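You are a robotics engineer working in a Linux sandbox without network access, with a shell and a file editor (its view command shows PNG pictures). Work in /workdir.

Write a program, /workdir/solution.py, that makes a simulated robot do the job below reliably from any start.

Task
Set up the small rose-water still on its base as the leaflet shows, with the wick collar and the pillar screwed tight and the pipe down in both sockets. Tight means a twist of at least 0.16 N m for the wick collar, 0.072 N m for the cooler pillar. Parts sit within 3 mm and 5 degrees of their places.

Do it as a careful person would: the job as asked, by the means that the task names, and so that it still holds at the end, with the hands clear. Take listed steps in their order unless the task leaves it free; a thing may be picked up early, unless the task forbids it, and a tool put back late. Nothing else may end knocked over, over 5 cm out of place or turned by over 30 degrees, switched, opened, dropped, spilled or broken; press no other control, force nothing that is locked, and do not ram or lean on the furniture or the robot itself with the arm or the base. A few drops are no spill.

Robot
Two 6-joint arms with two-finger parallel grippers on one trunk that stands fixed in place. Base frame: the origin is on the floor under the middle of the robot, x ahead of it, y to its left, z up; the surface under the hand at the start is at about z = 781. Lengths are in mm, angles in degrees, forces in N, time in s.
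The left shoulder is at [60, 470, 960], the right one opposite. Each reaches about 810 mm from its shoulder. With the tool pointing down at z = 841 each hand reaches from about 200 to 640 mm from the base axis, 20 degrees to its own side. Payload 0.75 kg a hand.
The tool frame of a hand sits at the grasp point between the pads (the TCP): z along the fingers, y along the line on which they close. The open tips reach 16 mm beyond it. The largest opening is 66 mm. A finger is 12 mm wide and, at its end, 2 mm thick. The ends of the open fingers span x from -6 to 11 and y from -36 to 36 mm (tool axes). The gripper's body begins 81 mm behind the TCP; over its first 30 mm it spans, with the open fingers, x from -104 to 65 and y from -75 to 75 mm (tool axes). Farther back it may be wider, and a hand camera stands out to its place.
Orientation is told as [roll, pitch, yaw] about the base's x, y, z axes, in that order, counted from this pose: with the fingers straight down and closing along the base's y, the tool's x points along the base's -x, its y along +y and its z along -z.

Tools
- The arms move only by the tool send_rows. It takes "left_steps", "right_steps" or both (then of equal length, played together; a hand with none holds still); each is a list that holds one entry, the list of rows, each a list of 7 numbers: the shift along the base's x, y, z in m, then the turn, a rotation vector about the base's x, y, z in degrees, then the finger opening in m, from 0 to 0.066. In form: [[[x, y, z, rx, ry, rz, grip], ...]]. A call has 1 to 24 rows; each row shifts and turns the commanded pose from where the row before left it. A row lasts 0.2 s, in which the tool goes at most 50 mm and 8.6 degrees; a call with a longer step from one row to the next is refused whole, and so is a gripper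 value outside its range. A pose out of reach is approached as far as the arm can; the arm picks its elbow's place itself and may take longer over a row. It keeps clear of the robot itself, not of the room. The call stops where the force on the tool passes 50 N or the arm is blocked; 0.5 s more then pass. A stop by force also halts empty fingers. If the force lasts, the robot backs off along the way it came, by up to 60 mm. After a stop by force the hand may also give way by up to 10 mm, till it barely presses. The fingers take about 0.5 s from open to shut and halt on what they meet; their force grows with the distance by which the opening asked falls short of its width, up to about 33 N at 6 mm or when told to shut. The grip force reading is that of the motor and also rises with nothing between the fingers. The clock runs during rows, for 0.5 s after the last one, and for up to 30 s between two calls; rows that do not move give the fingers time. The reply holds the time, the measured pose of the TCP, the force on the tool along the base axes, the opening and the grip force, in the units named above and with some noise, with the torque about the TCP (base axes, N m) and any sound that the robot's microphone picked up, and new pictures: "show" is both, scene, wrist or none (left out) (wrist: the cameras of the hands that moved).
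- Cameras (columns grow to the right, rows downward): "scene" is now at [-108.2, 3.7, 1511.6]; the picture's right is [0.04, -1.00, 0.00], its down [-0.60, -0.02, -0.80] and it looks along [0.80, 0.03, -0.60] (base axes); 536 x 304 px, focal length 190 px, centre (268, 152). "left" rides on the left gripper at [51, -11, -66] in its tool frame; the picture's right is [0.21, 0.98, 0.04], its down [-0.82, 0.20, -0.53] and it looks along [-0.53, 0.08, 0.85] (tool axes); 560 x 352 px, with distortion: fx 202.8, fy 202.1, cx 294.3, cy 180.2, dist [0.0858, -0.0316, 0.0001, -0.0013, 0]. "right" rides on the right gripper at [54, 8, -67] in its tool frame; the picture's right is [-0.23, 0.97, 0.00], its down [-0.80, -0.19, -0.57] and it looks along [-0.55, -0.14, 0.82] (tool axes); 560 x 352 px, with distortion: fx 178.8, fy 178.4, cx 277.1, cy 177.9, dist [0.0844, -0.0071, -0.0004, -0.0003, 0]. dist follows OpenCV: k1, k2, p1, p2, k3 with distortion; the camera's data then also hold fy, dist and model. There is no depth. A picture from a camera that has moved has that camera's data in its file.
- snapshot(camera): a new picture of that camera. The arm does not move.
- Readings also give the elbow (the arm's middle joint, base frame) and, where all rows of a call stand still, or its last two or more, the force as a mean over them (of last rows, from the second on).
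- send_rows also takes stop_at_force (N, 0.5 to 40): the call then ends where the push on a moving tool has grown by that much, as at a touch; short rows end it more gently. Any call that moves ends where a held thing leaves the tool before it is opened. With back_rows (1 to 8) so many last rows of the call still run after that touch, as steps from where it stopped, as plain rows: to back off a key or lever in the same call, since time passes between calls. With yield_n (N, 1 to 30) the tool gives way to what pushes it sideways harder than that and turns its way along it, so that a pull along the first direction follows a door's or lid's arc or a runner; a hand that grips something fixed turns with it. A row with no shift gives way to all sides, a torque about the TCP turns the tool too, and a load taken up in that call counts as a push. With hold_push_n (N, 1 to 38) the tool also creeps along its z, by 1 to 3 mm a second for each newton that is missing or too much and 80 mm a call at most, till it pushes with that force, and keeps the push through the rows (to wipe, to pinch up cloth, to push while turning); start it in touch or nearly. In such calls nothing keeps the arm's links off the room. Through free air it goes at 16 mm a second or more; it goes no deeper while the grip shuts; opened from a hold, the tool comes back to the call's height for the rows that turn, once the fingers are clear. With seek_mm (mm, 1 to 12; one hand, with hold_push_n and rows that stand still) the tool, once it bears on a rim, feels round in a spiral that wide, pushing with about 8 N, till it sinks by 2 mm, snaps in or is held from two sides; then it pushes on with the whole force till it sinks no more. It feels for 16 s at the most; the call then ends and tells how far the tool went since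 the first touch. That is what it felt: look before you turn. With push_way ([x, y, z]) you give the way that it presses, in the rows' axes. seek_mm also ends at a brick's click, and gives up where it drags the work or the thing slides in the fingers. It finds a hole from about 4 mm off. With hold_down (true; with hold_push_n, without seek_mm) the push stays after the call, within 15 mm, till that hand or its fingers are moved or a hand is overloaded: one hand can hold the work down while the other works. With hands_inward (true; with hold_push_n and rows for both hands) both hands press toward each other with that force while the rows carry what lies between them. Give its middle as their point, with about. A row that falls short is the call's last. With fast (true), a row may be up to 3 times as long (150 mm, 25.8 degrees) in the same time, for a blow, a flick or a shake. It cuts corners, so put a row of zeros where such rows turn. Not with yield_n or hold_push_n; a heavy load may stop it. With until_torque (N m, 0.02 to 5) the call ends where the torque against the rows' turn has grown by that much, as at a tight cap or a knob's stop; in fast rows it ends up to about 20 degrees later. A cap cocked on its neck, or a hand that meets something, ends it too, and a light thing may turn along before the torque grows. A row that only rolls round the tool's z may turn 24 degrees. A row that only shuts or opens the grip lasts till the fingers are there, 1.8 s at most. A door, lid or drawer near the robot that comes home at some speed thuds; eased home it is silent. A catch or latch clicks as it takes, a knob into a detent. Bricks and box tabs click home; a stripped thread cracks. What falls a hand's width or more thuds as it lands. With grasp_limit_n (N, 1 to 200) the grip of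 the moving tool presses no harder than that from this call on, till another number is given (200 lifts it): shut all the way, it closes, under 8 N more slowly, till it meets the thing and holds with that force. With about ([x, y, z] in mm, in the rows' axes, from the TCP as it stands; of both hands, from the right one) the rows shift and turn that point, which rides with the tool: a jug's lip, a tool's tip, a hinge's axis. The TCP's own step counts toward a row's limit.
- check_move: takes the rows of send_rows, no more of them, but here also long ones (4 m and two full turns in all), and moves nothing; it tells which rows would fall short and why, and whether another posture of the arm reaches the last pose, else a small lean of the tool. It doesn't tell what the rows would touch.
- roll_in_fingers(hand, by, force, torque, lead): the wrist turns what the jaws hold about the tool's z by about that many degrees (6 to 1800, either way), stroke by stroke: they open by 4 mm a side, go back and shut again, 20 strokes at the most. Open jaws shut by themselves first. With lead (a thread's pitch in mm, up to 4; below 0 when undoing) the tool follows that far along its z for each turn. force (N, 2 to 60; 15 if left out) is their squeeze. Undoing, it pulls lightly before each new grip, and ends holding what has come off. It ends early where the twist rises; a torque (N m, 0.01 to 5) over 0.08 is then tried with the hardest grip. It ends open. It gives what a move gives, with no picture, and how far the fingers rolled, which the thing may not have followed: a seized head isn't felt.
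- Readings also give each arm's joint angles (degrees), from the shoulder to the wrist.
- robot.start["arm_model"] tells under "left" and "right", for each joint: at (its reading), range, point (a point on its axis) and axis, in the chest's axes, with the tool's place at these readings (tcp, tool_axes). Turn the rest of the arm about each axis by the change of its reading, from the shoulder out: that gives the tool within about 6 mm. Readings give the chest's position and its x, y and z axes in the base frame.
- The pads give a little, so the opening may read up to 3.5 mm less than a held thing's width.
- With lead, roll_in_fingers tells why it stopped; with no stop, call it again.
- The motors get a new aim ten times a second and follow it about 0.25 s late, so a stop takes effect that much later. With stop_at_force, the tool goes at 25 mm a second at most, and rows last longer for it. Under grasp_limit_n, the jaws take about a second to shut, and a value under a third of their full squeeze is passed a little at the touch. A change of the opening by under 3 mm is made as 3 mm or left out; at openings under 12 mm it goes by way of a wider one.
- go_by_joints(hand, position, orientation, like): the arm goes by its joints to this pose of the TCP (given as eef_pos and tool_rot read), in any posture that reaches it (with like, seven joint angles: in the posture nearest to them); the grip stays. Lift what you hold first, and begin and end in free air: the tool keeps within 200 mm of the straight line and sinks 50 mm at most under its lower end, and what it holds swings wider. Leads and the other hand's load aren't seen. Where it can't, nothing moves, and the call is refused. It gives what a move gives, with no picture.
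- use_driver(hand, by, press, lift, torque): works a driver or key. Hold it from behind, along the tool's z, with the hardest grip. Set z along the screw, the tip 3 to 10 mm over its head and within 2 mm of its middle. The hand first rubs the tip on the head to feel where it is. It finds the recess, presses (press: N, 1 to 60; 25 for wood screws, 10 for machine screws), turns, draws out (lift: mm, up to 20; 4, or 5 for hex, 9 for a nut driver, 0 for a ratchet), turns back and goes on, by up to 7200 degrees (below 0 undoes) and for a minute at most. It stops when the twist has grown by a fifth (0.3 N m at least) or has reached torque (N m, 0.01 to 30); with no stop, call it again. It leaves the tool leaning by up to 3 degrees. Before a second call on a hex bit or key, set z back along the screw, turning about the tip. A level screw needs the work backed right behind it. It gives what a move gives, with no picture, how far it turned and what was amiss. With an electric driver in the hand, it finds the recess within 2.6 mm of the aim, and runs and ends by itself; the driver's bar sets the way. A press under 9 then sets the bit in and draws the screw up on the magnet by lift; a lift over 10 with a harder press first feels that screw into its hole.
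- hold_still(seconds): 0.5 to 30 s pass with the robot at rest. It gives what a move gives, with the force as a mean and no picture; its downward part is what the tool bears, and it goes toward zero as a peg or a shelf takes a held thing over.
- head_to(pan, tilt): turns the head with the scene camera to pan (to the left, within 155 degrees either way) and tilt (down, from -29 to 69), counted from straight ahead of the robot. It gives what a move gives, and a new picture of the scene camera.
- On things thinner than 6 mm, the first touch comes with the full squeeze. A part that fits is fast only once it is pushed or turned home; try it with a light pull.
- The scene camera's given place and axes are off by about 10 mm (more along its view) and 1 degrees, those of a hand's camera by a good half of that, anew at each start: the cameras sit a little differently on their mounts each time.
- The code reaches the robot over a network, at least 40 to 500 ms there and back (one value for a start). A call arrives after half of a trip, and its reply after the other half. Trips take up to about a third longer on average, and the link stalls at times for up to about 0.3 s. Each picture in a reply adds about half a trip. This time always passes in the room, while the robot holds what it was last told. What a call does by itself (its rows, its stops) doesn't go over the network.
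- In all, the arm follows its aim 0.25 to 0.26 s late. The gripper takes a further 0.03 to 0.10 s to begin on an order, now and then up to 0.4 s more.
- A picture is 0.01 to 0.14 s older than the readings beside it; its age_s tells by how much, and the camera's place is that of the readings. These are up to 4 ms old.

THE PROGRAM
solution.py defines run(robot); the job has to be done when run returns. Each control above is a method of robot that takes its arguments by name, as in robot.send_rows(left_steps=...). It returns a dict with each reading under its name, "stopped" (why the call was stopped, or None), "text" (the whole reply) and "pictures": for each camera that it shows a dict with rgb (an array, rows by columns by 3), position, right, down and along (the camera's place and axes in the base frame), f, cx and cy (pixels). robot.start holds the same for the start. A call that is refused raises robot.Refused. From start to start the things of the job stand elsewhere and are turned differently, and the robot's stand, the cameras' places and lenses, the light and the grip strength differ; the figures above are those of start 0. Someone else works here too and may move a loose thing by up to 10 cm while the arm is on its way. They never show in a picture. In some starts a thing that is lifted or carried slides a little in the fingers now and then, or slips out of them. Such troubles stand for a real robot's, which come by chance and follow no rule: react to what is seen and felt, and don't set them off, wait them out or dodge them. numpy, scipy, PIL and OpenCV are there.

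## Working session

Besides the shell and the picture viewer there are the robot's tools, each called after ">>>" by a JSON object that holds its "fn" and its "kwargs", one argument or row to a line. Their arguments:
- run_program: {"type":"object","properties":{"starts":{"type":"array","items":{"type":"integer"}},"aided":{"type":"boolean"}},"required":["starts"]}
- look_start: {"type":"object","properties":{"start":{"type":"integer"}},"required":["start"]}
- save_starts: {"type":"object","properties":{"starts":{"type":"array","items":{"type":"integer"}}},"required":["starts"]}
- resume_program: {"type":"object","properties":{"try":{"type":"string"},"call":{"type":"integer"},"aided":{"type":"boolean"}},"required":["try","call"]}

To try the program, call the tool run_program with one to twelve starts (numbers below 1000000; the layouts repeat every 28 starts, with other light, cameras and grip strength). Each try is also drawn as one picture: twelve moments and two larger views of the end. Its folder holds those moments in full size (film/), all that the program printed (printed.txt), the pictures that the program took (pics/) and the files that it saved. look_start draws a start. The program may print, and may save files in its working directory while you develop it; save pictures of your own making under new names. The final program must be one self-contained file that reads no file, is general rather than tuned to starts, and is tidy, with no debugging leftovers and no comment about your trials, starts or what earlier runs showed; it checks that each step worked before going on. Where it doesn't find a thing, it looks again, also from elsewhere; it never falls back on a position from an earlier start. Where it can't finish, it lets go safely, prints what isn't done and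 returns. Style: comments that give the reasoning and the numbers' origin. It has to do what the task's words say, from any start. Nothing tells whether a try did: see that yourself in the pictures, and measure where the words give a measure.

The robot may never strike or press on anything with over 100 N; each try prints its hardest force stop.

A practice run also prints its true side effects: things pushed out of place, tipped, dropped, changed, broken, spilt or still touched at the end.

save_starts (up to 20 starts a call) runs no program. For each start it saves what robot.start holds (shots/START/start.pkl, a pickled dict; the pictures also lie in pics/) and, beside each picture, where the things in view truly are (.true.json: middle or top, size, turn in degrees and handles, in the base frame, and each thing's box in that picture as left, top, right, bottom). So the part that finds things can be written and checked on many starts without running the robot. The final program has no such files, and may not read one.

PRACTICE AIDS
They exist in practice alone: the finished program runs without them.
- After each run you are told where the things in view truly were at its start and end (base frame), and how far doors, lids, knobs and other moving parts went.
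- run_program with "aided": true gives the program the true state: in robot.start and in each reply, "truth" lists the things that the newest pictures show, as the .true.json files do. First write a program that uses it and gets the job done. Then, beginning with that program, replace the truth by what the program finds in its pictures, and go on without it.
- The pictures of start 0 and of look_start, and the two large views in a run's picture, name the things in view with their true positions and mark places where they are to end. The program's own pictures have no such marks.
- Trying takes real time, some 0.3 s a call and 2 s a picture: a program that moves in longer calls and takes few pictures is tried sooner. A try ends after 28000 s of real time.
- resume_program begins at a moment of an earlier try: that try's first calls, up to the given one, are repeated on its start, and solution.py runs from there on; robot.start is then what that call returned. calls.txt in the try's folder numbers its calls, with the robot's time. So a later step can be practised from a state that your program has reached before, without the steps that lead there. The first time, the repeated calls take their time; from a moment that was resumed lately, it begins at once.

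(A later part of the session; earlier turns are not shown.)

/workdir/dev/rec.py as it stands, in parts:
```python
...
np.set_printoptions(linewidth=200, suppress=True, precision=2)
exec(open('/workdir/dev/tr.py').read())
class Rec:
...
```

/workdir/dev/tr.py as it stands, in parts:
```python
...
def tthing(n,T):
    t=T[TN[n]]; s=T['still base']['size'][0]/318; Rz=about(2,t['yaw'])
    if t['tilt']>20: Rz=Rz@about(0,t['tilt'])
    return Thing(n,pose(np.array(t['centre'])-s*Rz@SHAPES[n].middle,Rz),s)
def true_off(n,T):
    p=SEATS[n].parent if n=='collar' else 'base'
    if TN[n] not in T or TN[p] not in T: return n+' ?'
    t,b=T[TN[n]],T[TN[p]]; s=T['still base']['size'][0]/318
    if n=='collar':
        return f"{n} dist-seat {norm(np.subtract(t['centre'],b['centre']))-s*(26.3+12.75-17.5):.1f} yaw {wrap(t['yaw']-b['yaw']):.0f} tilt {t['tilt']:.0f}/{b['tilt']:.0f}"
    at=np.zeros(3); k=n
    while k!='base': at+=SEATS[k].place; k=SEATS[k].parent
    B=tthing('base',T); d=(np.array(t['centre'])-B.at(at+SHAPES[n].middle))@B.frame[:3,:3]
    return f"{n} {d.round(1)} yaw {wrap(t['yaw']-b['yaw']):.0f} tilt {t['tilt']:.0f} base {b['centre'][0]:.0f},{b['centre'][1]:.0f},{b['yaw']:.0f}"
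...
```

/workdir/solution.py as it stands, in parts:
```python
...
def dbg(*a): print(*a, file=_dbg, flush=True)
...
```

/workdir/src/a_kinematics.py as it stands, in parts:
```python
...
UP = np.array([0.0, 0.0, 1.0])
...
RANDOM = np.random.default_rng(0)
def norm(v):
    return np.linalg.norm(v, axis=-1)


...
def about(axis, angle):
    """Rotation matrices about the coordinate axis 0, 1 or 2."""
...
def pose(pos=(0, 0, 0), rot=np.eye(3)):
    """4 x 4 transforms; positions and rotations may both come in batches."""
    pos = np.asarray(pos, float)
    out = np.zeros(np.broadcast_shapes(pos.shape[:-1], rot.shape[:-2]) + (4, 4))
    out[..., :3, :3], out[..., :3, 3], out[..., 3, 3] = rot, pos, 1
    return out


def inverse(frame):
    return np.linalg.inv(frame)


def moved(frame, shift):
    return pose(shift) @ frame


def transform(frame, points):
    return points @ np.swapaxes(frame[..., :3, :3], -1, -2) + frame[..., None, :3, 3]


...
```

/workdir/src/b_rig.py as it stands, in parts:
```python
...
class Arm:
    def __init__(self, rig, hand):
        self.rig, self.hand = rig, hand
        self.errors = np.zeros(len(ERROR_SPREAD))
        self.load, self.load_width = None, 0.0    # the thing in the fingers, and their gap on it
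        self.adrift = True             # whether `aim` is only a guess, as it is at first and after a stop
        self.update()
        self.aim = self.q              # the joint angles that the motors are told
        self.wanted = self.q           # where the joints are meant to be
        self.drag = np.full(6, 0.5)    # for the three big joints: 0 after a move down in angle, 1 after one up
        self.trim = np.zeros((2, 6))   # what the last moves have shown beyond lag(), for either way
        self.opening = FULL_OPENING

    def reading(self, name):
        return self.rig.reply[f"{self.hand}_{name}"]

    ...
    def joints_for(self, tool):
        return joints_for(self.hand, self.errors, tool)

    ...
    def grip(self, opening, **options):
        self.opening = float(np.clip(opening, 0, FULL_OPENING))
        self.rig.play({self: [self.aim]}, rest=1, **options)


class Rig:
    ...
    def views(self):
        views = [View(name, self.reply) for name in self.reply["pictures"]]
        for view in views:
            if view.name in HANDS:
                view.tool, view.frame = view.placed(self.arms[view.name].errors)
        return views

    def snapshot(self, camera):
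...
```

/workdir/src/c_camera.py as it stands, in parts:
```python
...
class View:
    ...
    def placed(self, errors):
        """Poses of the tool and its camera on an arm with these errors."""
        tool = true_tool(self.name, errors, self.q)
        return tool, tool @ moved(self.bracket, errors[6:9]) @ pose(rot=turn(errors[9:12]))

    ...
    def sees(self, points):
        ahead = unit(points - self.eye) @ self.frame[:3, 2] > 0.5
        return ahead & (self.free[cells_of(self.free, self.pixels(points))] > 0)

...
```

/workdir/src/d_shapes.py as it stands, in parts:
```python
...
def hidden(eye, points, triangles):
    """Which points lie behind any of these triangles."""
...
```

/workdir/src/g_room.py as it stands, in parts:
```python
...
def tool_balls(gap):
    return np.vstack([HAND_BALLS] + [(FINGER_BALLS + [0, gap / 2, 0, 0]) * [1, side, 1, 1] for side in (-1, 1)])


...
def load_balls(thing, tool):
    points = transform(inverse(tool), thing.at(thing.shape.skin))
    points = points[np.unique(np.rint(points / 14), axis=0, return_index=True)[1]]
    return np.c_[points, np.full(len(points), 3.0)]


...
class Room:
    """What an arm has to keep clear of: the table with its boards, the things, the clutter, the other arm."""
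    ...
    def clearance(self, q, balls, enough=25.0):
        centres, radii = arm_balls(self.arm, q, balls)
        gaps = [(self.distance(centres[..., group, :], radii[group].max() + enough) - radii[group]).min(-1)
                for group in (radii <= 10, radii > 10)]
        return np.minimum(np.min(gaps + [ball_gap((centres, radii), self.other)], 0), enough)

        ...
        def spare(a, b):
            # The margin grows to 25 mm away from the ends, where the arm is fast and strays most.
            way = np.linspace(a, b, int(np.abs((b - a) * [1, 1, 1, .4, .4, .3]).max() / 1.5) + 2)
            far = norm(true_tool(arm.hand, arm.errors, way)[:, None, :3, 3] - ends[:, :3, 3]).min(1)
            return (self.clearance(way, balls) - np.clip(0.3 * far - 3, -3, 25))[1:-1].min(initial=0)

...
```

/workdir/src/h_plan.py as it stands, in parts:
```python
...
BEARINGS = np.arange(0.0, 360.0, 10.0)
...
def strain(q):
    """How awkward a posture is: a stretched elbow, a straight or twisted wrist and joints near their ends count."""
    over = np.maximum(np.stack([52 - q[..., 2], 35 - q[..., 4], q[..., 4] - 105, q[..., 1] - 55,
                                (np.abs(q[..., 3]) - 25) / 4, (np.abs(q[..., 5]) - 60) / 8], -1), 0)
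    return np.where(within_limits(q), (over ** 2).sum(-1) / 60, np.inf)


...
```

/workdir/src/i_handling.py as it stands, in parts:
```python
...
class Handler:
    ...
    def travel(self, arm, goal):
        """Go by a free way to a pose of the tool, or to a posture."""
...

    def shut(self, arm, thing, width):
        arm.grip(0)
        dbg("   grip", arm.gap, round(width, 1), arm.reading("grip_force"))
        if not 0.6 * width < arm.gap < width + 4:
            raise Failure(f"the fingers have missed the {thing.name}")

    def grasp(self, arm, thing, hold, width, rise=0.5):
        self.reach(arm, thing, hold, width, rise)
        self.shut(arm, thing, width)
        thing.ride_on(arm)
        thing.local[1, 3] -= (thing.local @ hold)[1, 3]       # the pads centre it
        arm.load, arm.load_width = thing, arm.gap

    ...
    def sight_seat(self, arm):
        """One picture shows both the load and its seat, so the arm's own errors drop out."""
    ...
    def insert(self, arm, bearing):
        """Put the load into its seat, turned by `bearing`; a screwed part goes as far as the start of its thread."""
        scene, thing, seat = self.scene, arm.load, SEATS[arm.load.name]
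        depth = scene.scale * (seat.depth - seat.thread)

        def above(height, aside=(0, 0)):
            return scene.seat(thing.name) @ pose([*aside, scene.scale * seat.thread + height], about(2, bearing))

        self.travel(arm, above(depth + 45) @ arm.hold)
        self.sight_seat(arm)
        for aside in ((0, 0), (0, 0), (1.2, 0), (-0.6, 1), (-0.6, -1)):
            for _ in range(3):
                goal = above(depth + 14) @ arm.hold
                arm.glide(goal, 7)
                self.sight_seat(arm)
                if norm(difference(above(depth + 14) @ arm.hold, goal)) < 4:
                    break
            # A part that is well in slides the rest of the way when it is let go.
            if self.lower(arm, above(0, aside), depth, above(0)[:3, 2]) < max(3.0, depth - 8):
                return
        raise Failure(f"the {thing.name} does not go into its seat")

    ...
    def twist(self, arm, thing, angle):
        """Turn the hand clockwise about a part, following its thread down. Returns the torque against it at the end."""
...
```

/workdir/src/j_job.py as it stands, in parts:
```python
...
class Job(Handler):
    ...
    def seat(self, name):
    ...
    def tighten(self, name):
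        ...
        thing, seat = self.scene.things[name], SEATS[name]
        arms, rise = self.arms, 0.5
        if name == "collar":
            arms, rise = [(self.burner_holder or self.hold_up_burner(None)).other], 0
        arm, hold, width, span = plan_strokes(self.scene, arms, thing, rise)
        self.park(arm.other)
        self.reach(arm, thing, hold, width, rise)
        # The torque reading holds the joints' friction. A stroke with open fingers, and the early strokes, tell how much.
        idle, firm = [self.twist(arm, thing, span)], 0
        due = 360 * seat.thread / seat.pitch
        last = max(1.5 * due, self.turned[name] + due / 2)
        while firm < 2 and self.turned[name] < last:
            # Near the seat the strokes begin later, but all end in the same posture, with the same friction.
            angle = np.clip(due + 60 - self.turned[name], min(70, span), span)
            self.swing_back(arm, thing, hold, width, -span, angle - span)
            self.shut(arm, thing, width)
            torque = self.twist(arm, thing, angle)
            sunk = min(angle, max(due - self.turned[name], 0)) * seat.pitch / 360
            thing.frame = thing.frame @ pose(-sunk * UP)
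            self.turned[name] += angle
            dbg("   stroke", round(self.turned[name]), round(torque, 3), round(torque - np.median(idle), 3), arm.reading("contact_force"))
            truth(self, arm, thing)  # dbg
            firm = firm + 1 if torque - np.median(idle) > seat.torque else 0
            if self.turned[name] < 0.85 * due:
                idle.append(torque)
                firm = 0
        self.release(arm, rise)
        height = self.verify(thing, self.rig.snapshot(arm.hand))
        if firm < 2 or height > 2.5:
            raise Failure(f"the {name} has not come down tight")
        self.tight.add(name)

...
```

>>> {"fn": "run_program", "kwargs": {
  "starts": [0,1,3,4],
  "aided": true
}}

```text
start 0: the program crashed; ended at 42 s after 14 calls; force stops 0; side effects: none; picture: runs/031_start0/film.png
truly, at the start (base frame, mm): still base middle [553.0, -134.0, 798.0], turned -75.0 degrees; spirit burner middle [461.0, 142.0, 821.0], turned -94.0 degrees; stove ring middle [499.0, 283.0, 837.0], turned 21.0 degrees; still pot middle [626.0, 305.0, 845.0], turned -37.0 degrees; petal basket middle [556.0, 180.0, 832.0], turned -39.0 degrees; onion head middle [650.0, 176.0, 843.0], turned 152.0 degrees; receiver bottle middle [357.0, -503.0, 842.0], turned -156.0 degrees; drip funnel middle [335.0, -381.0, 807.0], turned -140.0 degrees; cooler drum middle [442.0, -396.0, 836.0], turned -96.0 degrees; swan neck pipe middle [545.0, -466.0, 828.0], turned -96.0 degrees; wick collar middle [306.0, -447.0, 816.0], turned 9.0 degrees; cooler pillar middle [464.0, -533.0, 868.0], turned 101.0 degrees; still cooler board middle [432.0, -455.0, 806.0], turned -96.0 degrees; still pot board middle [566.0, 237.0, 791.0], turned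 -89.0 degrees; leaflet middle [801.0, -422.0, 914.0], turned -103.0 degrees
truly, at the end (base frame, mm): still base middle [553.0, -134.0, 798.0], turned -75.0 degrees; spirit burner middle [461.0, 142.0, 821.0], turned -94.0 degrees; stove ring middle [499.0, 283.0, 837.0], turned 21.0 degrees; still pot middle [626.0, 305.0, 845.0], turned -37.0 degrees; petal basket middle [556.0, 180.0, 832.0], turned -39.0 degrees; onion head middle [650.0, 176.0, 843.0], turned 152.0 degrees; receiver bottle middle [357.0, -503.0, 842.0], turned -156.0 degrees; drip funnel middle [335.0, -381.0, 807.0], turned -140.0 degrees; cooler drum middle [442.0, -396.0, 836.0], turned -96.0 degrees; swan neck pipe middle [545.0, -466.0, 828.0], turned -96.0 degrees; wick collar middle [306.0, -447.0, 816.0], turned 9.0 degrees; cooler pillar middle [464.0, -533.0, 868.0], turned 101.0 degrees; still cooler board middle [432.0, -455.0, 806.0], turned -96.0 degrees; small green t-shirt middle [560.0, 615.0, 816.0], its own corners (two of the hem, then the upper outer ends) [[533.0, 571.0, 789.0], [548.0, 635.0, 788.0], [552.0, 703.0, 788.0], [588.0, 545.0, 788.0]], the middle of its top edge [582.0, 668.0, 809.0], 20% lying open; small wicker basket middle [554.0, 615.0, 819.0], turned -98.0 degrees
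Traceback (most recent call last):
  File "solution.py", line 1953, in run
    job.work()
    ~~~~~~~~^^
  File "solution.py", line 1929, in work
    failures, troubled = Counter(), False
                         ^^^^^^^
NameError: name 'Counter' is not defined

start 1: the program crashed; ended at 37 s after 14 calls; force stops 0; side effects: none; picture: runs/031_start1/film.png
truly, at the start (base frame, mm): still base middle [511.0, -31.0, 800.0], turned -71.0 degrees; spirit burner middle [300.0, 228.0, 823.0], turned -106.0 degrees; stove ring middle [303.0, 344.0, 838.0], turned 100.0 degrees; still pot middle [477.0, 352.0, 846.0], turned -1.0 degrees; petal basket middle [426.0, 200.0, 834.0], turned 100.0 degrees; onion head middle [512.0, 251.0, 844.0], turned 154.0 degrees; receiver bottle middle [442.0, -456.0, 841.0], turned 112.0 degrees; drip funnel middle [360.0, -300.0, 803.0], turned 148.0 degrees; cooler drum middle [530.0, -307.0, 835.0], turned -84.0 degrees; swan neck pipe middle [634.0, -361.0, 828.0], turned -89.0 degrees; wick collar middle [448.0, -362.0, 817.0], turned -113.0 degrees; cooler pillar middle [566.0, -432.0, 866.0], turned 123.0 degrees; still pot board middle [422.0, 293.0, 794.0], turned -84.0 degrees; still cooler board middle [527.0, -363.0, 807.0], turned -89.0 degrees
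truly, at the end (base frame, mm): still base middle [511.0, -31.0, 800.0], turned -71.0 degrees; spirit burner middle [300.0, 228.0, 823.0], turned -106.0 degrees; stove ring middle [303.0, 344.0, 838.0], turned 100.0 degrees; still pot middle [477.0, 352.0, 846.0], turned -1.0 degrees; petal basket middle [426.0, 200.0, 834.0], turned 100.0 degrees; onion head middle [512.0, 251.0, 844.0], turned 154.0 degrees; receiver bottle middle [442.0, -456.0, 841.0], turned 112.0 degrees; drip funnel middle [360.0, -300.0, 803.0], turned 148.0 degrees; cooler drum middle [530.0, -307.0, 835.0], turned -84.0 degrees; swan neck pipe middle [634.0, -361.0, 828.0], turned -89.0 degrees; wick collar middle [448.0, -362.0, 817.0], turned -113.0 degrees; cooler pillar middle [566.0, -432.0, 866.0], turned 123.0 degrees; still pot board middle [422.0, 293.0, 794.0], turned -84.0 degrees; small green t-shirt middle [333.0, 703.0, 819.0], its own corners (two of the hem, then the upper outer ends) [[319.0, 652.0, 791.0], [316.0, 718.0, 791.0], [301.0, 785.0, 791.0], [378.0, 643.0, 791.0]], the middle of its top edge [340.0, 759.0, 812.0], 20% lying open; still cooler board middle [527.0, -363.0, 807.0], turned -89.0 degrees; small wicker basket middle [327.0, 701.0, 821.0], turned -83.0 degrees
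Traceback (most recent call last):
  File "solution.py", line 1953, in run
    job.work()
    ~~~~~~~~^^
  File "solution.py", line 1929, in work
    failures, troubled = Counter(), False
                         ^^^^^^^
NameError: name 'Counter' is not defined

start 3: the program crashed; ended at 38 s after 14 calls; force stops 0; side effects: none; picture: runs/031_start3/film.png
truly, at the start (base frame, mm): still base middle [518.0, 74.0, 803.0], turned -101.0 degrees; spirit burner middle [329.0, 317.0, 826.0], turned 108.0 degrees; stove ring middle [322.0, 475.0, 842.0], turned -101.0 degrees; still pot middle [511.0, 462.0, 850.0], turned -154.0 degrees; petal basket middle [400.0, 316.0, 837.0], turned -62.0 degrees; onion head middle [513.0, 323.0, 848.0], turned -49.0 degrees; receiver bottle middle [439.0, -326.0, 845.0], turned 3.0 degrees; drip funnel middle [339.0, -228.0, 800.0], turned -7.0 degrees; cooler drum middle [513.0, -210.0, 839.0], turned -85.0 degrees; swan neck pipe middle [623.0, -258.0, 832.0], turned -85.0 degrees; wick collar middle [402.0, -268.0, 821.0], turned 73.0 degrees; cooler pillar middle [558.0, -336.0, 871.0], turned 45.0 degrees; still cooler board middle [513.0, -267.0, 811.0], turned -85.0 degrees; still pot board middle [425.0, 411.0, 797.0], turned -81.0 degrees
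truly, at the end (base frame, mm): still base middle [518.0, 74.0, 803.0], turned -101.0 degrees; spirit burner middle [329.0, 317.0, 826.0], turned 108.0 degrees; stove ring middle [322.0, 475.0, 842.0], turned -101.0 degrees; still pot middle [511.0, 462.0, 850.0], turned -154.0 degrees; petal basket middle [400.0, 316.0, 837.0], turned -62.0 degrees; onion head middle [513.0, 323.0, 848.0], turned -49.0 degrees; receiver bottle middle [439.0, -326.0, 845.0], turned 3.0 degrees; drip funnel middle [339.0, -228.0, 800.0], turned -7.0 degrees; cooler drum middle [513.0, -210.0, 839.0], turned -85.0 degrees; swan neck pipe middle [623.0, -258.0, 832.0], turned -85.0 degrees; wick collar middle [402.0, -268.0, 821.0], turned 73.0 degrees; cooler pillar middle [558.0, -336.0, 871.0], turned 45.0 degrees; still pot board middle [425.0, 411.0, 797.0], turned -81.0 degrees; still cooler board middle [513.0, -267.0, 811.0], turned -85.0 degrees; small green t-shirt middle [361.0, 780.0, 821.0], its own corners (two of the hem, then the upper outer ends) [[345.0, 730.0, 794.0], [344.0, 796.0, 793.0], [332.0, 863.0, 794.0], [404.0, 718.0, 794.0]], the middle of its top edge [370.0, 836.0, 814.0], 20% lying open; small wicker basket middle [355.0, 778.0, 824.0], turned -85.0 degrees
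truly, parts that move: kitchen scale tare button slides from 0 (shut) to 2 (open) mm: -0 at the start, -0 to -0 on the way, -0 at the end
Traceback (most recent call last):
  File "solution.py", line 1953, in run
    job.work()
    ~~~~~~~~^^
  File "solution.py", line 1929, in work
    failures, troubled = Counter(), False
                         ^^^^^^^
NameError: name 'Counter' is not defined

start 4: the program crashed; ended at 37 s after 14 calls; force stops 0; side effects: none; picture: runs/031_start4/film.png
truly, at the start (base frame, mm): still base middle [480.0, -91.0, 792.0], turned -88.0 degrees; spirit burner middle [550.0, -336.0, 815.0], turned -103.0 degrees; stove ring middle [408.0, -427.0, 832.0], turned -142.0 degrees; still pot middle [559.0, -432.0, 839.0], turned 57.0 degrees; petal basket middle [483.0, -323.0, 827.0], turned -38.0 degrees; onion head middle [360.0, -309.0, 837.0], turned 102.0 degrees; receiver bottle middle [503.0, 375.0, 833.0], turned 62.0 degrees; drip funnel middle [290.0, -352.0, 795.0], turned -54.0 degrees; cooler drum middle [434.0, 237.0, 828.0], turned 90.0 degrees; swan neck pipe middle [330.0, 295.0, 820.0], turned 90.0 degrees; wick collar middle [517.0, 281.0, 809.0], turned 126.0 degrees; cooler pillar middle [401.0, 365.0, 859.0], turned 98.0 degrees; still cooler board middle [439.0, 294.0, 799.0], turned 90.0 degrees
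truly, at the end (base frame, mm): still base middle [480.0, -91.0, 792.0], turned -88.0 degrees; spirit burner middle [550.0, -336.0, 815.0], turned -103.0 degrees; stove ring middle [408.0, -427.0, 832.0], turned -142.0 degrees; still pot middle [559.0, -432.0, 839.0], turned 57.0 degrees; petal basket middle [483.0, -323.0, 827.0], turned -38.0 degrees; onion head middle [360.0, -309.0, 837.0], turned 102.0 degrees; receiver bottle middle [503.0, 375.0, 833.0], turned 62.0 degrees; drip funnel middle [290.0, -352.0, 795.0], turned -54.0 degrees; cooler drum middle [434.0, 237.0, 828.0], turned 90.0 degrees; swan neck pipe middle [330.0, 295.0, 820.0], turned 90.0 degrees; wick collar middle [517.0, 281.0, 809.0], turned 126.0 degrees; cooler pillar middle [401.0, 365.0, 859.0], turned 98.0 degrees; still pot board middle [458.0, -394.0, 787.0], turned 88.0 degrees; small green t-shirt middle [379.0, 657.0, 810.0], its own corners (two of the hem, then the upper outer ends) [[359.0, 609.0, 783.0], [364.0, 675.0, 783.0], [357.0, 742.0, 783.0], [417.0, 593.0, 783.0]], the middle of its top edge [392.0, 712.0, 803.0], 20% lying open; small wicker basket middle [373.0, 656.0, 813.0], turned -89.0 degrees; still cooler board middle [439.0, 294.0, 799.0], turned 90.0 degrees
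truly, parts that move: kitchen scale tare button slides from 0 (shut) to 2 (open) mm: -0 at the start, -0 to -0 on the way, -0 at the end
Traceback (most recent call last):
  File "solution.py", line 1953, in run
    job.work()
    ~~~~~~~~^^
  File "solution.py", line 1929, in work
    failures, troubled = Counter(), False
                         ^^^^^^^
NameError: name 'Counter' is not defined
```

```bash
cd /workdir && sed -i '1i from collections import Counter' src/a_kinematics.py && cat > dev/build.py <<'E'
import sys,glob,re,dis,builtins,ast
parts=[open(f).read().rstrip('\n') for f in sorted(glob.glob('/workdir/src/*.py'))]
if len(sys.argv)==1: parts=['\n'.join(l for l in p.split('\n') if not(l.endswith('# dbg') or l.lstrip().startswith('dbg('))) for p in parts]
for f in sys.argv[1:]: parts.append(open(f'/workdir/dev/{f}.py').read().rstrip('\n'))
src='\n\n\n'.join(parts)+'\n'; code=compile(src,'solution.py','exec')
import os,tempfile; os.chdir(tempfile.mkdtemp()); G={}; exec(code,G)
def walk(c):
    for i in dis.get_instructions(c):
        if i.opname=='LOAD_GLOBAL' and i.argval not in G and not hasattr(builtins,i.argval): print('UNDEFINED',i.argval,c.co_name)
    for k in c.co_consts:
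        if hasattr(k,'co_code'): walk(k)
walk(code)
for n in ast.walk(ast.parse(src)):
    nm=n.name if isinstance(n,(ast.FunctionDef,ast.ClassDef)) else n.id if isinstance(n,ast.Name) and isinstance(n.ctx,ast.Store) else None
    if len(sys.argv)==1 and nm and nm not in('_','run','__init__') and len(re.findall(r'\b'+nm+r'\b',src))<2: print('unused',nm)
open('/workdir/solution.py','w').write(src)
E
python3 dev/build.py; python3 dev/build.py rec
```

```text
(no output)
```

>>> {"fn": "run_program", "kwargs": {
  "starts": [0],
  "aided": true
}}

```text
start 0: the program ran to its end; ended at 990 s after 586 calls; force stops 0; side effects: none; picture: runs/032_start0/film.png
truly, at the start (base frame, mm): still base middle [553.0, -134.0, 798.0], turned -75.0 degrees; spirit burner middle [461.0, 142.0, 821.0], turned -94.0 degrees; stove ring middle [499.0, 283.0, 837.0], turned 21.0 degrees; still pot middle [626.0, 305.0, 845.0], turned -37.0 degrees; petal basket middle [556.0, 180.0, 832.0], turned -39.0 degrees; onion head middle [650.0, 176.0, 843.0], turned 152.0 degrees; receiver bottle middle [357.0, -503.0, 842.0], turned -156.0 degrees; drip funnel middle [335.0, -381.0, 807.0], turned -140.0 degrees; cooler drum middle [442.0, -396.0, 836.0], turned -96.0 degrees; swan neck pipe middle [545.0, -466.0, 828.0], turned -96.0 degrees; wick collar middle [306.0, -447.0, 816.0], turned 9.0 degrees; cooler pillar middle [464.0, -533.0, 868.0], turned 101.0 degrees; still cooler board middle [432.0, -455.0, 806.0], turned -96.0 degrees; still pot board middle [566.0, 237.0, 791.0], turned -89.0 degrees; leaflet middle [801.0, -422.0, 914.0], turned -103.0 degrees
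truly, at the end (base frame, mm): still base middle [555.0, -134.0, 798.0], turned -75.0 degrees; spirit burner middle [535.0, -62.0, 812.0], turned -125.0 degrees; stove ring middle [536.0, -63.0, 837.0], turned -93.0 degrees; still pot middle [536.0, -62.0, 908.0], turned -138.0 degrees; onion head middle [536.0, -61.0, 983.0], turned 88.0 degrees; receiver bottle middle [580.0, -225.0, 832.0], turned 109.0 degrees; drip funnel middle [580.0, -225.0, 875.0], turned -104.0 degrees; cooler drum middle [598.0, -219.0, 952.0], turned -77.0 degrees; swan neck pipe middle [556.0, -143.0, 1023.0], turned -76.0 degrees; cooler pillar middle [635.0, -210.0, 884.0], turned -112.0 degrees; still cooler board middle [432.0, -456.0, 806.0], turned -95.0 degrees; small green t-shirt middle [560.0, 615.0, 816.0], its own corners (two of the hem, then the upper outer ends) [[533.0, 571.0, 789.0], [548.0, 635.0, 788.0], [552.0, 703.0, 788.0], [588.0, 545.0, 788.0]], the middle of its top edge [582.0, 668.0, 809.0], 20% lying open; small wicker basket middle [554.0, 615.0, 819.0], turned -98.0 degrees
truly, parts that move: kitchen scale tare button slides from 0 (shut) to 2 (open) mm: -0 at the start, -0 to -0 on the way, -0 at the end
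The still is set up.
```

```bash
cd /workdir && d=$(ls -d runs/*_start0 | tail -1); wc $d/dbg.txt; grep -v "found?\|meet\|above\|down" $d/dbg.txt | sed 's/  */ /g' | head -120
```

```text
  448  3883 21001 runs/032_start0/dbg.txt
sightings [ 70 19 172 76 235 83 216 87 243 102 231 198 328 188 114 59 31 2 135 43 249 65 124]
== seat burner call 14 t 41.5
burner 5.5 [('left', 29, 45)]
 check burner 0.65 665 [-0.3 0. -0.6 -0. -0. 0. ]
 check burner 0.61 642 [-0.2 0.1 0.3 -0. -0. -0. ]
 approach [-0.2 -0.3 1.1 -0.1 0.3 -0.2] [3.0, -4.8, 1.9]
 grip 19.1 29.4 32.9
 inhand burner 0.55 489 [-1.1 0.2 0.1 -0.1 -0.1 0.1]
 inhand burner 0.58 493 [ 0.6 0.3 0.3 -0.2 0.6 0.2]
 check base 0.74 1369 [-0.6 -0.4 1.3 0. -0. -0.1]
 inhand burner 0.54 505 [ 0.7 0.3 0. -0.2 0.3 0.1]
 check base 0.69 1611 [ 0.1 -0.3 -0.2 -0. -0.1 -0. ]
 TRUE 37 burner [-0.1 0.3 7.5] yaw -115 tilt 1 base 553,-134,-75
 check base 0.68 2860 [-0.2 -0. 0.2 -0. 0. -0. ]
 verify burner 0.52 554 [1.6 1.8 3.9]
 TRUE 48 burner [0.1 1.2 2.5] yaw -115 tilt 0 base 553,-134,-75
== seat collar call 48 t 110.3
burner 30.9 [('right', 51, 25), ('left', 51, 110)]
 check base 0.67 2933 [ 0.4 -0.2 -0.5 -0.2 0. -0.2]
 check burner 0.58 530 [ 0.8 1.1 0.3 0. -0. -0. ]
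 check burner 0.55 551 [ 0. -0.2 0.4 0. -0. -0. ]
 approach [ 0.4 -0.3 -0.5 -0.1 0.1 -0.1] [-11.8, -12.2, 0.7]
 grip 49.6 51.3 33.0
 inhand burner 0.52 467 [-0.3 -0. -0.3 0.1 -1. -0. ]
 inhand burner 0.59 550 [ 1.7 -0.9 6.2 0.7 -4. -1.4]
 check burner 0.64 317 [-1.3 -0.5 -0.7 0.9 0.4 0.6]
 check burner 0.6 318 [ 0.4 0.4 1. 1.8 -1.1 0. ]
 approach [ 0.4 -0.6 -0.6 0.3 -0.5 0.1] [-10.5, 6.1, 2.4]
 grip 50.2 51.3 32.3
 inhand burner 0.78 210 [ 0. 0. 0.2 0. 0.3 -0.1]
 inhand burner 0.78 207 [-0.1 0.2 -0.3 0.1 0.2 0.1]
collar 2.1 [('right', 29, 0)]
 check collar 0.59 268 [-0.2 -0.2 -0.1 -0. 0. 0. ]
 check collar 0.49 314 [ 0. -0. -0.3 0. 0. -0. ]
 approach [-0.2 -0.6 0. -0. 0.4 -0.2] [1.9, -0.4, 4.5]
 grip 29.5 29.4 33.1
 inhand collar 0.64 280 [-0.5 0. -0. 0.1 0.2 -0. ]
 inhand collar 0.54 282 [ 0.4 -0.2 0.6 0.1 0.7 0.1]
 check burner 0.67 544 [ 0.5 -0.4 -0.2 -1.9 1.9 -0. ]
 inhand collar 0.63 282 [ 0.2 -0.1 0.1 -0.1 -0.2 0. ]
 check burner 0.58 401 [-0.1 -0.5 -0.3 -1.2 0.8 -0.2]
 TRUE 99 collar dist-seat 14.4 yaw -107 tilt 26/27
 check burner 0.64 637 [ 0.3 0.3 -0. -1.4 -0.7 -0.7]
 verify collar 0.58 265 [0. 5.5 0.1]
 TRUE 107 collar dist-seat 5.6 yaw 63 tilt 25/25
== tighten collar call 107 t 214.8
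 strokes 9.4 right 5.0 19.0 210.0
 check burner 0.62 647 [-0.7 0.1 -0.5 1.2 1.6 0.9]
 check collar 0.65 276 [ 0.3 -0.2 -0.1 -0.5 -0.5 -0.3]
 check collar 0.58 321 [ 0.3 0.2 -0.7 -0.2 -0.5 -0.2]
 approach [ 0.5 1.2 -0.2 -0.2 0.2 0.2] [-10.8, -14.9, -5.1]
 grip 29.0 29.4 32.8
 stroke 400 0.069 0.017 [-10.4, -14.9, -0.2]
 TRUE 125 collar dist-seat 4.4 yaw -142 tilt 25/25
 grip 28.6 29.4 33.4
 stroke 610 0.047 -0.014 [-9.8, -16.0, -0.3]
 TRUE 131 collar dist-seat 3.2 yaw 10 tilt 25/25
 grip 29.0 29.4 33.4
 stroke 820 0.063 0.011 [-9.9, -16.0, 0.0]
 TRUE 137 collar dist-seat 2.0 yaw 159 tilt 26/26
 grip 29.4 29.4 32.9
 stroke 1030 0.099 0.041 [-11.1, -15.9, -0.5]
 TRUE 144 collar dist-seat 1.4 yaw -54 tilt 25/25
 grip 29.5 29.4 33.3
 stroke 1240 0.544 0.486 [-10.7, -17.5, -1.0]
 TRUE 151 collar dist-seat -0.1 yaw -154 tilt 25/25
 grip 29.5 29.4 33.1
 stroke 1310 0.495 0.437 [-11.6, -18.4, 0.1]
 TRUE 157 collar dist-seat -0.1 yaw -153 tilt 25/25
 check burner 0.67 701 [ 0.4 -0.1 0.3 -1.5 -0.7 -0.8]
 verify collar 0.64 281 [ 0. -0.3 0.1]
 TRUE 160 collar dist-seat -0.1 yaw -153 tilt 25/25
== seat burner call 160 t 338.0
burner 24.3 [('left', 50, 104), ('right', 29, 20)]
 inhand burner 0.77 207 [-0.4 -0.2 0.4 -0. 3.2 0. ]
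 check burner 0.64 632 [-0.1 -0.1 0.7 -0.5 0.4 0.2]
 check burner 0.64 696 [-0.1 0. 0.2 0.1 0.2 0.1]
 approach [ 0.2 -0.3 -0.8 -0.1 -0.3 -0.1] [-9.5, -9.6, 0.3]
 grip 29.5 29.4 32.7
 inhand burner 0.54 612 [ 0.3 0.1 0.3 -0.1 -0.5 0. ]
 inhand burner 0.48 608 [ 0.5 0.3 0.5 -0.3 1.3 0.1]
 check base 0.76 1798 [ 0.4 -0. -0.1 -0.1 0. 0.3]
 inhand burner 0.51 615 [ 0.1 -0.3 1. 0.2 0.9 -0.1]
 check base 0.66 1922 [ 0.2 -0. 0.2 0. 0.1 -0. ]
 TRUE 186 burner [ 0.1 1.2 10.5] yaw -50 tilt 1 base 553,-134,-75
 check base 0.67 2944 [-0.3 -0.1 0.1 0. -0. -0.1]
 verify burner 0.51 570 [0.9 1. 0.2]
 TRUE 195 burner [0.1 1.2 2.5] yaw -50 tilt 0 base 553,-134,-75
== seat ring call 195 t 391.6
ring 2.3 [('left', 4, 40)]
 check ring 0.79 950 [-1.2 0.1 -0.4 0.2 -0.2 0. ]
 check ring 0.84 596 [ 0. 0.6 0.1 0.1 -0. 0. ]
 approach [-0.2 0.3 0. -0.4 0.4 -0.2] [2.3, -2.2, 4.5]
 grip 6.0 4.1 32.9
 inhand ring 0.94 192 [ 0.5 0.1 -0.4 -0. 0.2 -0.2]
 inhand ring 0.91 192 [-0. -0.3 0.3 -0. -0.2 -0. ]
 check base 0.81 528 [-0.4 -1. -0.6 -0. -0. -0.2]
 inhand ring 0.86 204 [ 0.6 0.4 -0.6 -0.4 0.2 -0.1]
 check base 0.76 515 [-0.2 -0.6 -0.1 -0.1 -0. -0.1]
 TRUE 219 ring [0.8 0. 8.1] yaw -19 tilt 0 base 553,-134,-75
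 check base 0.66 1894 [ 0.4 -0.8 -0.3 0.3 0.2 -0.2]
 verify ring 0.76 962 [0.5 2.4 0.9]
 TRUE 230 ring [1.1 1. 2.1] yaw -18 tilt 0 base 553,-134,-75
== seat pot call 230 t 443.6
pot 3.0 [('left', 57, 50)]
 check pot 0.7 898 [-1. -0.4 0.3 0.1 -0.2 -0. ]
 check pot 0.7 863 [ 0.1 0. 0.1 0.1 -0.1 0. ]
 approach [-0.5 0.9 -0.5 -0.3 0.5 -0.1] [-13.9, 6.8, 1.9]
 grip 58.7 57.5 33.4
 inhand pot 0.73 612 [-0.5 0.5 0.5 -0.5 -0.5 0.1]
 inhand pot 0.71 603 [ 0.6 -0.6 -0.4 0.3 0.5 -0.4]
 check base 0.81 51 [ 0.1 0.2 -0.2 0. -0. 0.1]
 bearer ring [ 0. -0. 0. -0. 0. 0.]
 inhand pot 0.69 610 [ 0.1 0.3 0.5 -0.1 0.1 0. ]
 check base 0.83 115 [ 0. -0.1 0.2 -0. -0. 0.5]
 bearer ring [ 0. -0. 0. 0. -0. 0.]
 TRUE 253 pot [2.3 1.7 2.3] yaw -63 tilt 0 base 553,-134,-75
 check base 0.81 932 [-0.5 1.3 1.3 0.1 -0.1 0.3]
 verify pot 0.79 745 [0.2 0. 0.2]
 TRUE 258 pot [2.1 0.7 2.3] yaw -63 tilt 0 base 553,-134,-75
```

```bash
cd /workdir; cp -r src old/src3; d=runs/032_start0; grep -v "found?\|meet\|above\|down\|inhand\|approach\| grip" $d/dbg.txt | sed 's/  */ /g; s/ base 5.*//' | awk '/== seat basket/{p=1} p' | grep -v "check [^b]" | cut -c1-70; grep -B1 -A8 "TRUE 37 " $d/dbg.txt | sed 's/  */ /g'
```

```text
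== seat basket call 258 t 485.3
basket 7.2 [('left', 11, 55)]
 check basket 0.69 746 [-1.3 -0.8 0.2 0. 0. -0. ]
 check basket 0.67 794 [ 0.3 0.1 -0. 0. -0. -0. ]
 check base 0.83 72 [ 0.1 0.3 -0.1 0. 0. -0.2]
 bearer pot [-0. 0. -0. -0. -0. 0.]
 check base 0.88 185 [-0.3 -0.4 0.2 0. -0. -0. ]
 bearer pot [ 0. -0. 0. 0. -0. -0.]
 TRUE 278 basket [ 1.4 2. 51. ] yaw -66 tilt 1
 check base 0.66 1176 [-0.2 -0.7 -0.6 -0. 0. 0.1]
 verify basket 0.48 384 [0.2 0.2 0.1]
 TRUE 293 basket [3.3 1.4 3. ] yaw -65 tilt 0
== seat head call 293 t 538.1
head 4.3 [('left', 22, 60)]
 check base 0.0 0 [0. 0. 0. 0. 0. 0.]
 bearer pot [ 0. 0. -0. 0. -0. 0.]
 check base 0.0 0 [0. 0. 0. 0. 0. 0.]
 bearer pot [ 0. 0. -0. 0. -0. 0.]
 TRUE 315 head [ 2.1 0.7 14.2] yaw 163 tilt 1
 check base 0.71 401 [ 0.3 -0.4 -0. 0.1 0. -0.2]
 verify head 0.72 393 [ 0.1 -0.1 0.4]
 TRUE 325 head [3.3 1.4 2.2] yaw 163 tilt 0
== seat pillar call 325 t 581.1
pillar 0.4 [('right', 17, 25)]
 check base 0.66 641 [ 2. 1.6 -1.2 0.1 -0.3 0.5]
 check base 0.62 716 [ 0.3 0.2 0.3 0.1 -0.1 -0.2]
 TRUE 347 pillar [ 1.5 0.5 11.1] yaw 178 tilt 1
 check base 0.69 1216 [ 0.4 0.3 -0.4 -0.3 -0.1 0.1]
 verify pillar 0.79 464 [0.1 5.8 0.5]
 TRUE 356 pillar [-0. -1.2 5.1] yaw 179 tilt 0
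== tighten pillar call 356 t 626.2
 strokes 15.2 right 35.0 119.0 120.0
 check base 0.69 1850 [-0.9 1.1 1.1 0.2 0.4 -0. ]
 stroke 120 0.165 -0.003 [-15.9, -12.9, -3.0]
 TRUE 374 pillar [-0. -1.2 5.1] yaw 58 tilt 0
 stroke 240 0.174 0.008 [-16.7, -13.4, -2.0]
 TRUE 381 pillar [ 0.2 -0.2 4.1] yaw -62 tilt 0
 stroke 360 0.115 -0.052 [-14.9, -13.0, -1.3]
 TRUE 386 pillar [ 0.2 -0.2 4.1] yaw -180 tilt 0
 stroke 480 0.119 -0.047 [-11.6, -11.7, -4.1]
 TRUE 392 pillar [ 0.2 -0.2 4.1] yaw 59 tilt 0
 stroke 600 0.151 -0.014 [-15.7, -13.8, 0.0]
 TRUE 400 pillar [ 0.2 -0.2 3.1] yaw -61 tilt 0
 stroke 720 0.133 -0.025 [-14.8, -12.9, -0.4]
 TRUE 407 pillar [ 0.2 -0.2 3.1] yaw -180 tilt 0
 stroke 840 0.118 -0.033 [-15.0, -12.7, -0.3]
 TRUE 413 pillar [ 0.2 -0.2 3.1] yaw 59 tilt 0
 stroke 960 0.152 0.01 [-17.0, -13.3, -0.3]
 TRUE 418 pillar [ 0.2 -0.2 2.1] yaw -60 tilt 0
 stroke 1080 0.141 -0.01 [-16.5, -13.3, 0.4]
 TRUE 424 pillar [-0. -1.2 2.1] yaw -179 tilt 0
 stroke 1200 0.143 -0.003 [-14.9, -12.8, 0.5]
 TRUE 432 pillar [-0. -1.2 2.1] yaw 61 tilt 0
 stroke 1320 0.466 0.323 [-15.6, -13.2, -0.3]
 TRUE 441 pillar [ 0.2 -0.2 1.1] yaw -37 tilt 0
 stroke 1440 0.474 0.331 [-15.4, -13.7, 0.5]
 TRUE 447 pillar [ 0.2 -0.2 1.1] yaw -37 tilt 0
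 check base 0.81 914 [ 1.2 -2.5 0.9 -0.1 -0.1 -0.2]
 verify pillar 0.84 508 [0.1 1.3 0.6]
 TRUE 450 pillar [ 0.2 -0.2 1.1] yaw -37 tilt 0
== seat bottle call 450 t 801.2
bottle 1.3 [('right', 41, 20)]
 check bottle 0.63 599 [-0.2 -0.2 -0.1 0. -0. 0. ]
 check bottle 0.66 640 [ 0.2 0.4 -0.3 -0.1 -0. -0. ]
 check base 0.9 806 [-1.7 0.7 0.2 0.1 -0.1 0.1]
 check base 0.93 734 [-0.3 -0.2 -0.2 0. -0.1 0.3]
 TRUE 470 bottle [-1. -1.1 13.2] yaw -177 tilt 0
 check base 0.77 1337 [ 0.1 0.2 0.9 0.1 -0. -0.1]
 verify bottle 0.64 529 [0.6 0.9 0.2]
 TRUE 480 bottle [ 0.2 -0.4 2.2] yaw -177 tilt 0
== seat funnel call 480 t 847.4
funnel 0.1 [('right', 43, 10)]
 check base 0.66 1847 [ 0.3 -0. -1.3 0.1 0.1 -0.2]
 bearer bottle [-0.3 0.4 0. -0. 0. 0. ]
 check base 0.67 1847 [-0.3 0.1 0.4 0. 0. -0. ]
 bearer bottle [-0.1 0.2 0.1 0. 0. 0. ]
 TRUE 499 funnel [ 1.7 1.3 20.5] yaw -28 tilt 0
 check base 0.69 2302 [-0. -0.7 0.3 -0. 0.1 0.5]
 verify funnel 0.84 600 [0. 1.7 1. ]
 TRUE 511 funnel [0.5 0.6 2.5] yaw -29 tilt 0
== seat drum call 511 t 888.0
drum 0.6 [('right', 22, 25)]
 check base 0.83 546 [0.5 0.5 0.4 0. 0. 0.1]
 bearer pillar [-0. -0.1 -0. -0. 0. 0. ]
 check base 0.78 683 [ 0.1 0. 0.6 -0. 0. -0.3]
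 bearer pillar [ 0. 0. 0. 0. -0. 0.]
 TRUE 531 drum [ 1.5 0.6 37.2] yaw 0 tilt 0
 check base 0.63 1629 [-0.3 0.1 -0.5 -0. -0.1 0.1]
 verify drum 0.76 1110 [0.5 0.3 1.7]
 TRUE 546 drum [ 0.3 -0.1 2.2] yaw 1 tilt 2
== seat pipe call 546 t 932.7
pipe 3.5 [('right', 18, 36)]
 check base 0.71 1879 [ 0.5 -0.5 -2.6 0.1 -0.2 -0.3]
 bearer head [-0.1 -0. -0. -0. -0. -0. ]
 bearer drum [-0. 0. -0. 0. 0. -0.]
 check base 0.71 1866 [-0.8 0.8 -0.7 -0. 0. -0.7]
 bearer head [-0.1 -0. 0. 0. -0. 0. ]
 bearer drum [-0. -0. -0. 0. -0. 0.]
 TRUE 571 pipe [ 1.4 -0.9 14.4] yaw -1 tilt 1
 check base 0.68 2048 [ 0.2 -0.2 1.4 -0.1 0. 0.4]
 verify pipe 0.62 357 [0.1 0.7 0.4]
 TRUE 584 pipe [-0.8 -1.4 2.4] yaw -1 tilt 1
== end call 585 t 989.0
FINAL burner [-0.4 -0.7 2.5] yaw -50 tilt 0
FINAL collar dist-seat -0.2 yaw -153 tilt 0/0
FINAL ring [0.8 0. 2.1] yaw -18 tilt 0
FINAL pot [-0.1 0.3 2.3] yaw -63 tilt 0
FINAL basket [-0.1 0.3 3. ] yaw -65 tilt 0
FINAL head [-1.1 0.5 2.2] yaw 163 tilt 0
FINAL pillar [ 0.2 -0.2 1.1] yaw -37 tilt 0
FINAL bottle [0.5 0.6 2.2] yaw -176 tilt 0
FINAL funnel [0.5 0.6 2.5] yaw -29 tilt 0
FINAL drum [-0.7 0.2 2.2] yaw -2 tilt 2
FINAL pipe [-0.8 -1.4 2.4] yaw -1 tilt 1
 above 1.5 [ 0.4 -1.3] 0.2 [3.7, -4.4, 0.1]
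 TRUE 37 burner [-0.1 0.3 7.5] yaw -115 tilt 1 base 553,-134,-75
 down [0.8 6.9] [0.1, -0.1, 2.4]
 down [0.3 7.6] [1.1, -1.8, 2.6]
 down [0.4 5.8] [-4.7, 5.0, 3.6]
 down [0.8 3.3] [-7.3, 9.1, 3.0]
 down [0.7 2.5] [-11.3, 14.4, 3.4]
 down [1.1 2. ] [-12.8, 17.0, 5.1]
 down [1.4 1.8] [-3.0, 3.3, 8.9]
 check base 0.68 2860 [-0.2 -0. 0.2 -0. 0. -0. ]
```

View /workdir/runs/032_start0/film.png

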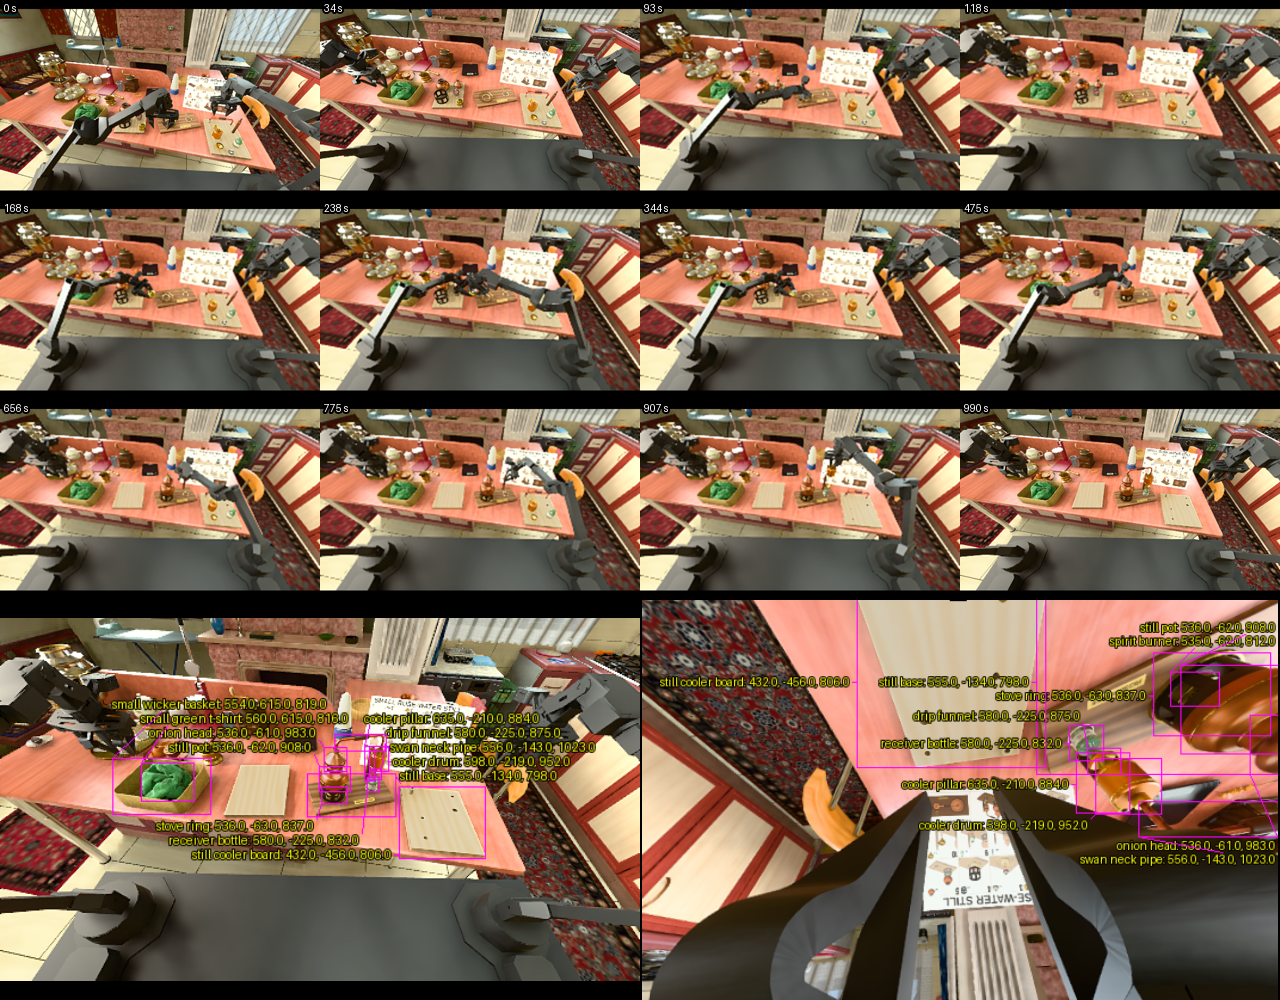

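```bash
cd /workdir && python3 - <<'E'
p='/workdir/src/j_job.py'; s=open(p).read()
s=s.replace("idle, firm = [self.twist(arm, thing, span)], 0","idle, firm, squeeze = [self.twist(arm, thing, span)], 0, 22.0")
s=s.replace('''            self.shut(arm, thing, width)
            torque''','''            self.shut(arm, thing, width, squeeze)
            torque''')
s=s.replace('''            firm = firm + 1 if torque - np.median(idle) > seat.torque else 0
            if self.turned[name] < 0.85 * due:
                idle.append(torque)
                firm = 0
''','''            # The reading scatters by 0.03 N m. Twice that is asked on top while the fingers have force to spare.
            if torque - np.median(idle) > seat.torque + 0.06 * (squeeze < 45):
                firm += self.turned[name] > 0.7 * due
            elif self.turned[name] < 0.8 * due:
                idle.append(torque)
            else:
                firm, squeeze = 0, squeeze + 6 * (self.turned[name] > due)
''').replace('round(torque - np.median(idle), 3), arm.reading("contact_force"))','round(torque - np.median(idle), 3), squeeze)')
open(p,'w').write(s)
p='/workdir/src/i_handling.py'; s=open(p).read()
s=s.replace('''    def shut(self, arm, thing, width):
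        arm.grip(0)''','''    def shut(self, arm, thing, width, squeeze=200):
        arm.grip(0, grasp_limit_n=float(min(squeeze, 200)))''')
s=s.replace('''        self.travel(arm, above(depth + 45) @ arm.hold)
        self.sight_seat(arm)
''','''        mouth = above(depth) @ pose(scene.scale * seat.lead)
        self.travel(arm, vantage(scene, arm, above(depth + 45) @ arm.hold, mouth))
        self.sight_seat(arm)
        self.travel(arm, above(depth + 35) @ arm.hold)
''')
open(p,'w').write(s)
p='/workdir/src/b_rig.py'; s=open(p).read()
s=s.replace('''                view.tool, view.frame = view.placed(self.arms[view.name].errors)
''','''                view.tool, view.frame = view.placed(self.arms[view.name].errors)
                self.arms[view.name].view = view
''').replace('''        self.adrift = True  ''','''        self.view = None               # the last picture of the hand's camera
        self.adrift = True  ''')
open(p,'w').write(s)
p='/workdir/src/h_plan.py'; s=open(p).read()
s+='''

def vantage(scene, arm, tool, mouth):
    """A pose near that of `tool` from which the camera sees the mouth of a seat past the fingers and their load."""
    shifts = RANDOM.uniform([-100, -100, 0], [100, 100, 70], (200, 3)) * np.linspace(0, 1, 200)[:, None] ** 0.5
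    tools, load = moved(tool, shifts), arm.load
    rim = transform(mouth, about(2, BEARINGS[::3]) @ [25, 0, 0])
    # Fingers and load keep their places in the picture, so the last picture tells what they would hide.
    points = transform(arm.view.tool @ inverse(tools), rim).reshape(-1, 3)
    triangles = transform(arm.view.tool @ load.local, load.scale * load.shape.triangles)
    seen = (arm.view.sees(points) & ~hidden(arm.view.eye, points, triangles)).reshape(len(tools), -1).mean(1)
    q = arm.joints_for(tools)
    costs = strain(q) + norm(shifts) / 10 - 40 * seen
    alive = np.isfinite(costs)
    if alive.any():
        balls = np.vstack([tool_balls(arm.gap), load_balls(load, arm.tool)])
        costs[alive] -= 4 * Room(scene, arm).clearance(q[alive], balls)
    dbg("   vantage", shifts[costs.argmin()].round(), seen[0].round(1), seen[costs.argmin()].round(1))
    return tools[costs.argmin()]
'''
open(p,'w').write(s)
p='/workdir/dev/tr.py'; s=open(p).read()
s=s.replace("B=tthing('base',T); d=","B=tthing('base',T); B.frame=moved(B.frame,2*UP); d=")
open(p,'w').write(s)
E
cat > dev/summ.py <<'E'
"""anomalies of a run: python3 summ.py 033"""
import sys,glob,re,numpy as np
num=lambda l:[float(x) for x in re.findall(r'-?\d+\.?\d*',l)]
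for d in sorted(glob.glob(f'/workdir/runs/{sys.argv[1]}_start*'),key=lambda d:int(d.split('start')[-1])):
    if len(sys.argv)>2 and d.split('start')[-1] not in sys.argv[2:]: continue
    L=[re.sub(r' +',' ',l.strip()) for l in open(d+'/dbg.txt')]; out=[]; step=''; low=0; strokes=[]; shown=None
    def add(x):
        global shown
        if shown!=step: out.append(f'\n  [{step}]'); shown=step
        out.append(x)
    for i,l in enumerate(L):
        w=l.split(); v=num(l)
        if w[0]=='==':
            if low>1: add(f'{low} descents;')
            if strokes: add('strokes '+' '.join(f'{a[0]:.0f}:{a[2]:.2f}' for a in strokes[-3:])+f' sq{strokes[-1][3]:.0f} n{len(strokes)};')
            step=' '.join(w[1:-4])+'@'+w[-3]; low=0; strokes=[]; t=w[-1]
        elif w[0]=='FAIL' or w[0]=='SOUND': add(l[:130]+';')
        elif w[0]=='check' and ((v[0]<.42 and v[1]>60) or np.linalg.norm(v[2:5])>5 or np.linalg.norm(v[5:])>6): add(l+';')
        elif w[0]=='inhand' and (v[0]<.38 or np.linalg.norm(v[2:5])>5 or np.linalg.norm(v[5:])>6): add(l+';')
        elif w[0]=='approach' and np.linalg.norm(v[:3])>2: add(l+';')
        elif w[0]=='verify' and (v[0]<.4 or v[2]>2.5 or v[4]>4 or (v[3]>2.5 and w[1] not in('collar','pillar'))): add(l+';')
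        elif w[0]=='review' and (v[0]<.4 and v[1]>150 or np.linalg.norm(v[2:5])>6): add(l+';')
        elif w[0]=='down' and not L[i-1].startswith('down'): low+=1
        elif w[0]=='stroke': strokes.append(v)
        elif w[0]=='FINAL' and (not v or (abs(v[0])>1.5 if w[1]=='collar' else np.linalg.norm(v[:3])>2.6 or v[4]>3)): add(l.split(' base')[0]+';')
    print(d.split('/')[-1],step,t,' '.join(out))
E
python3 dev/build.py rec
```

```text
(no output)
```

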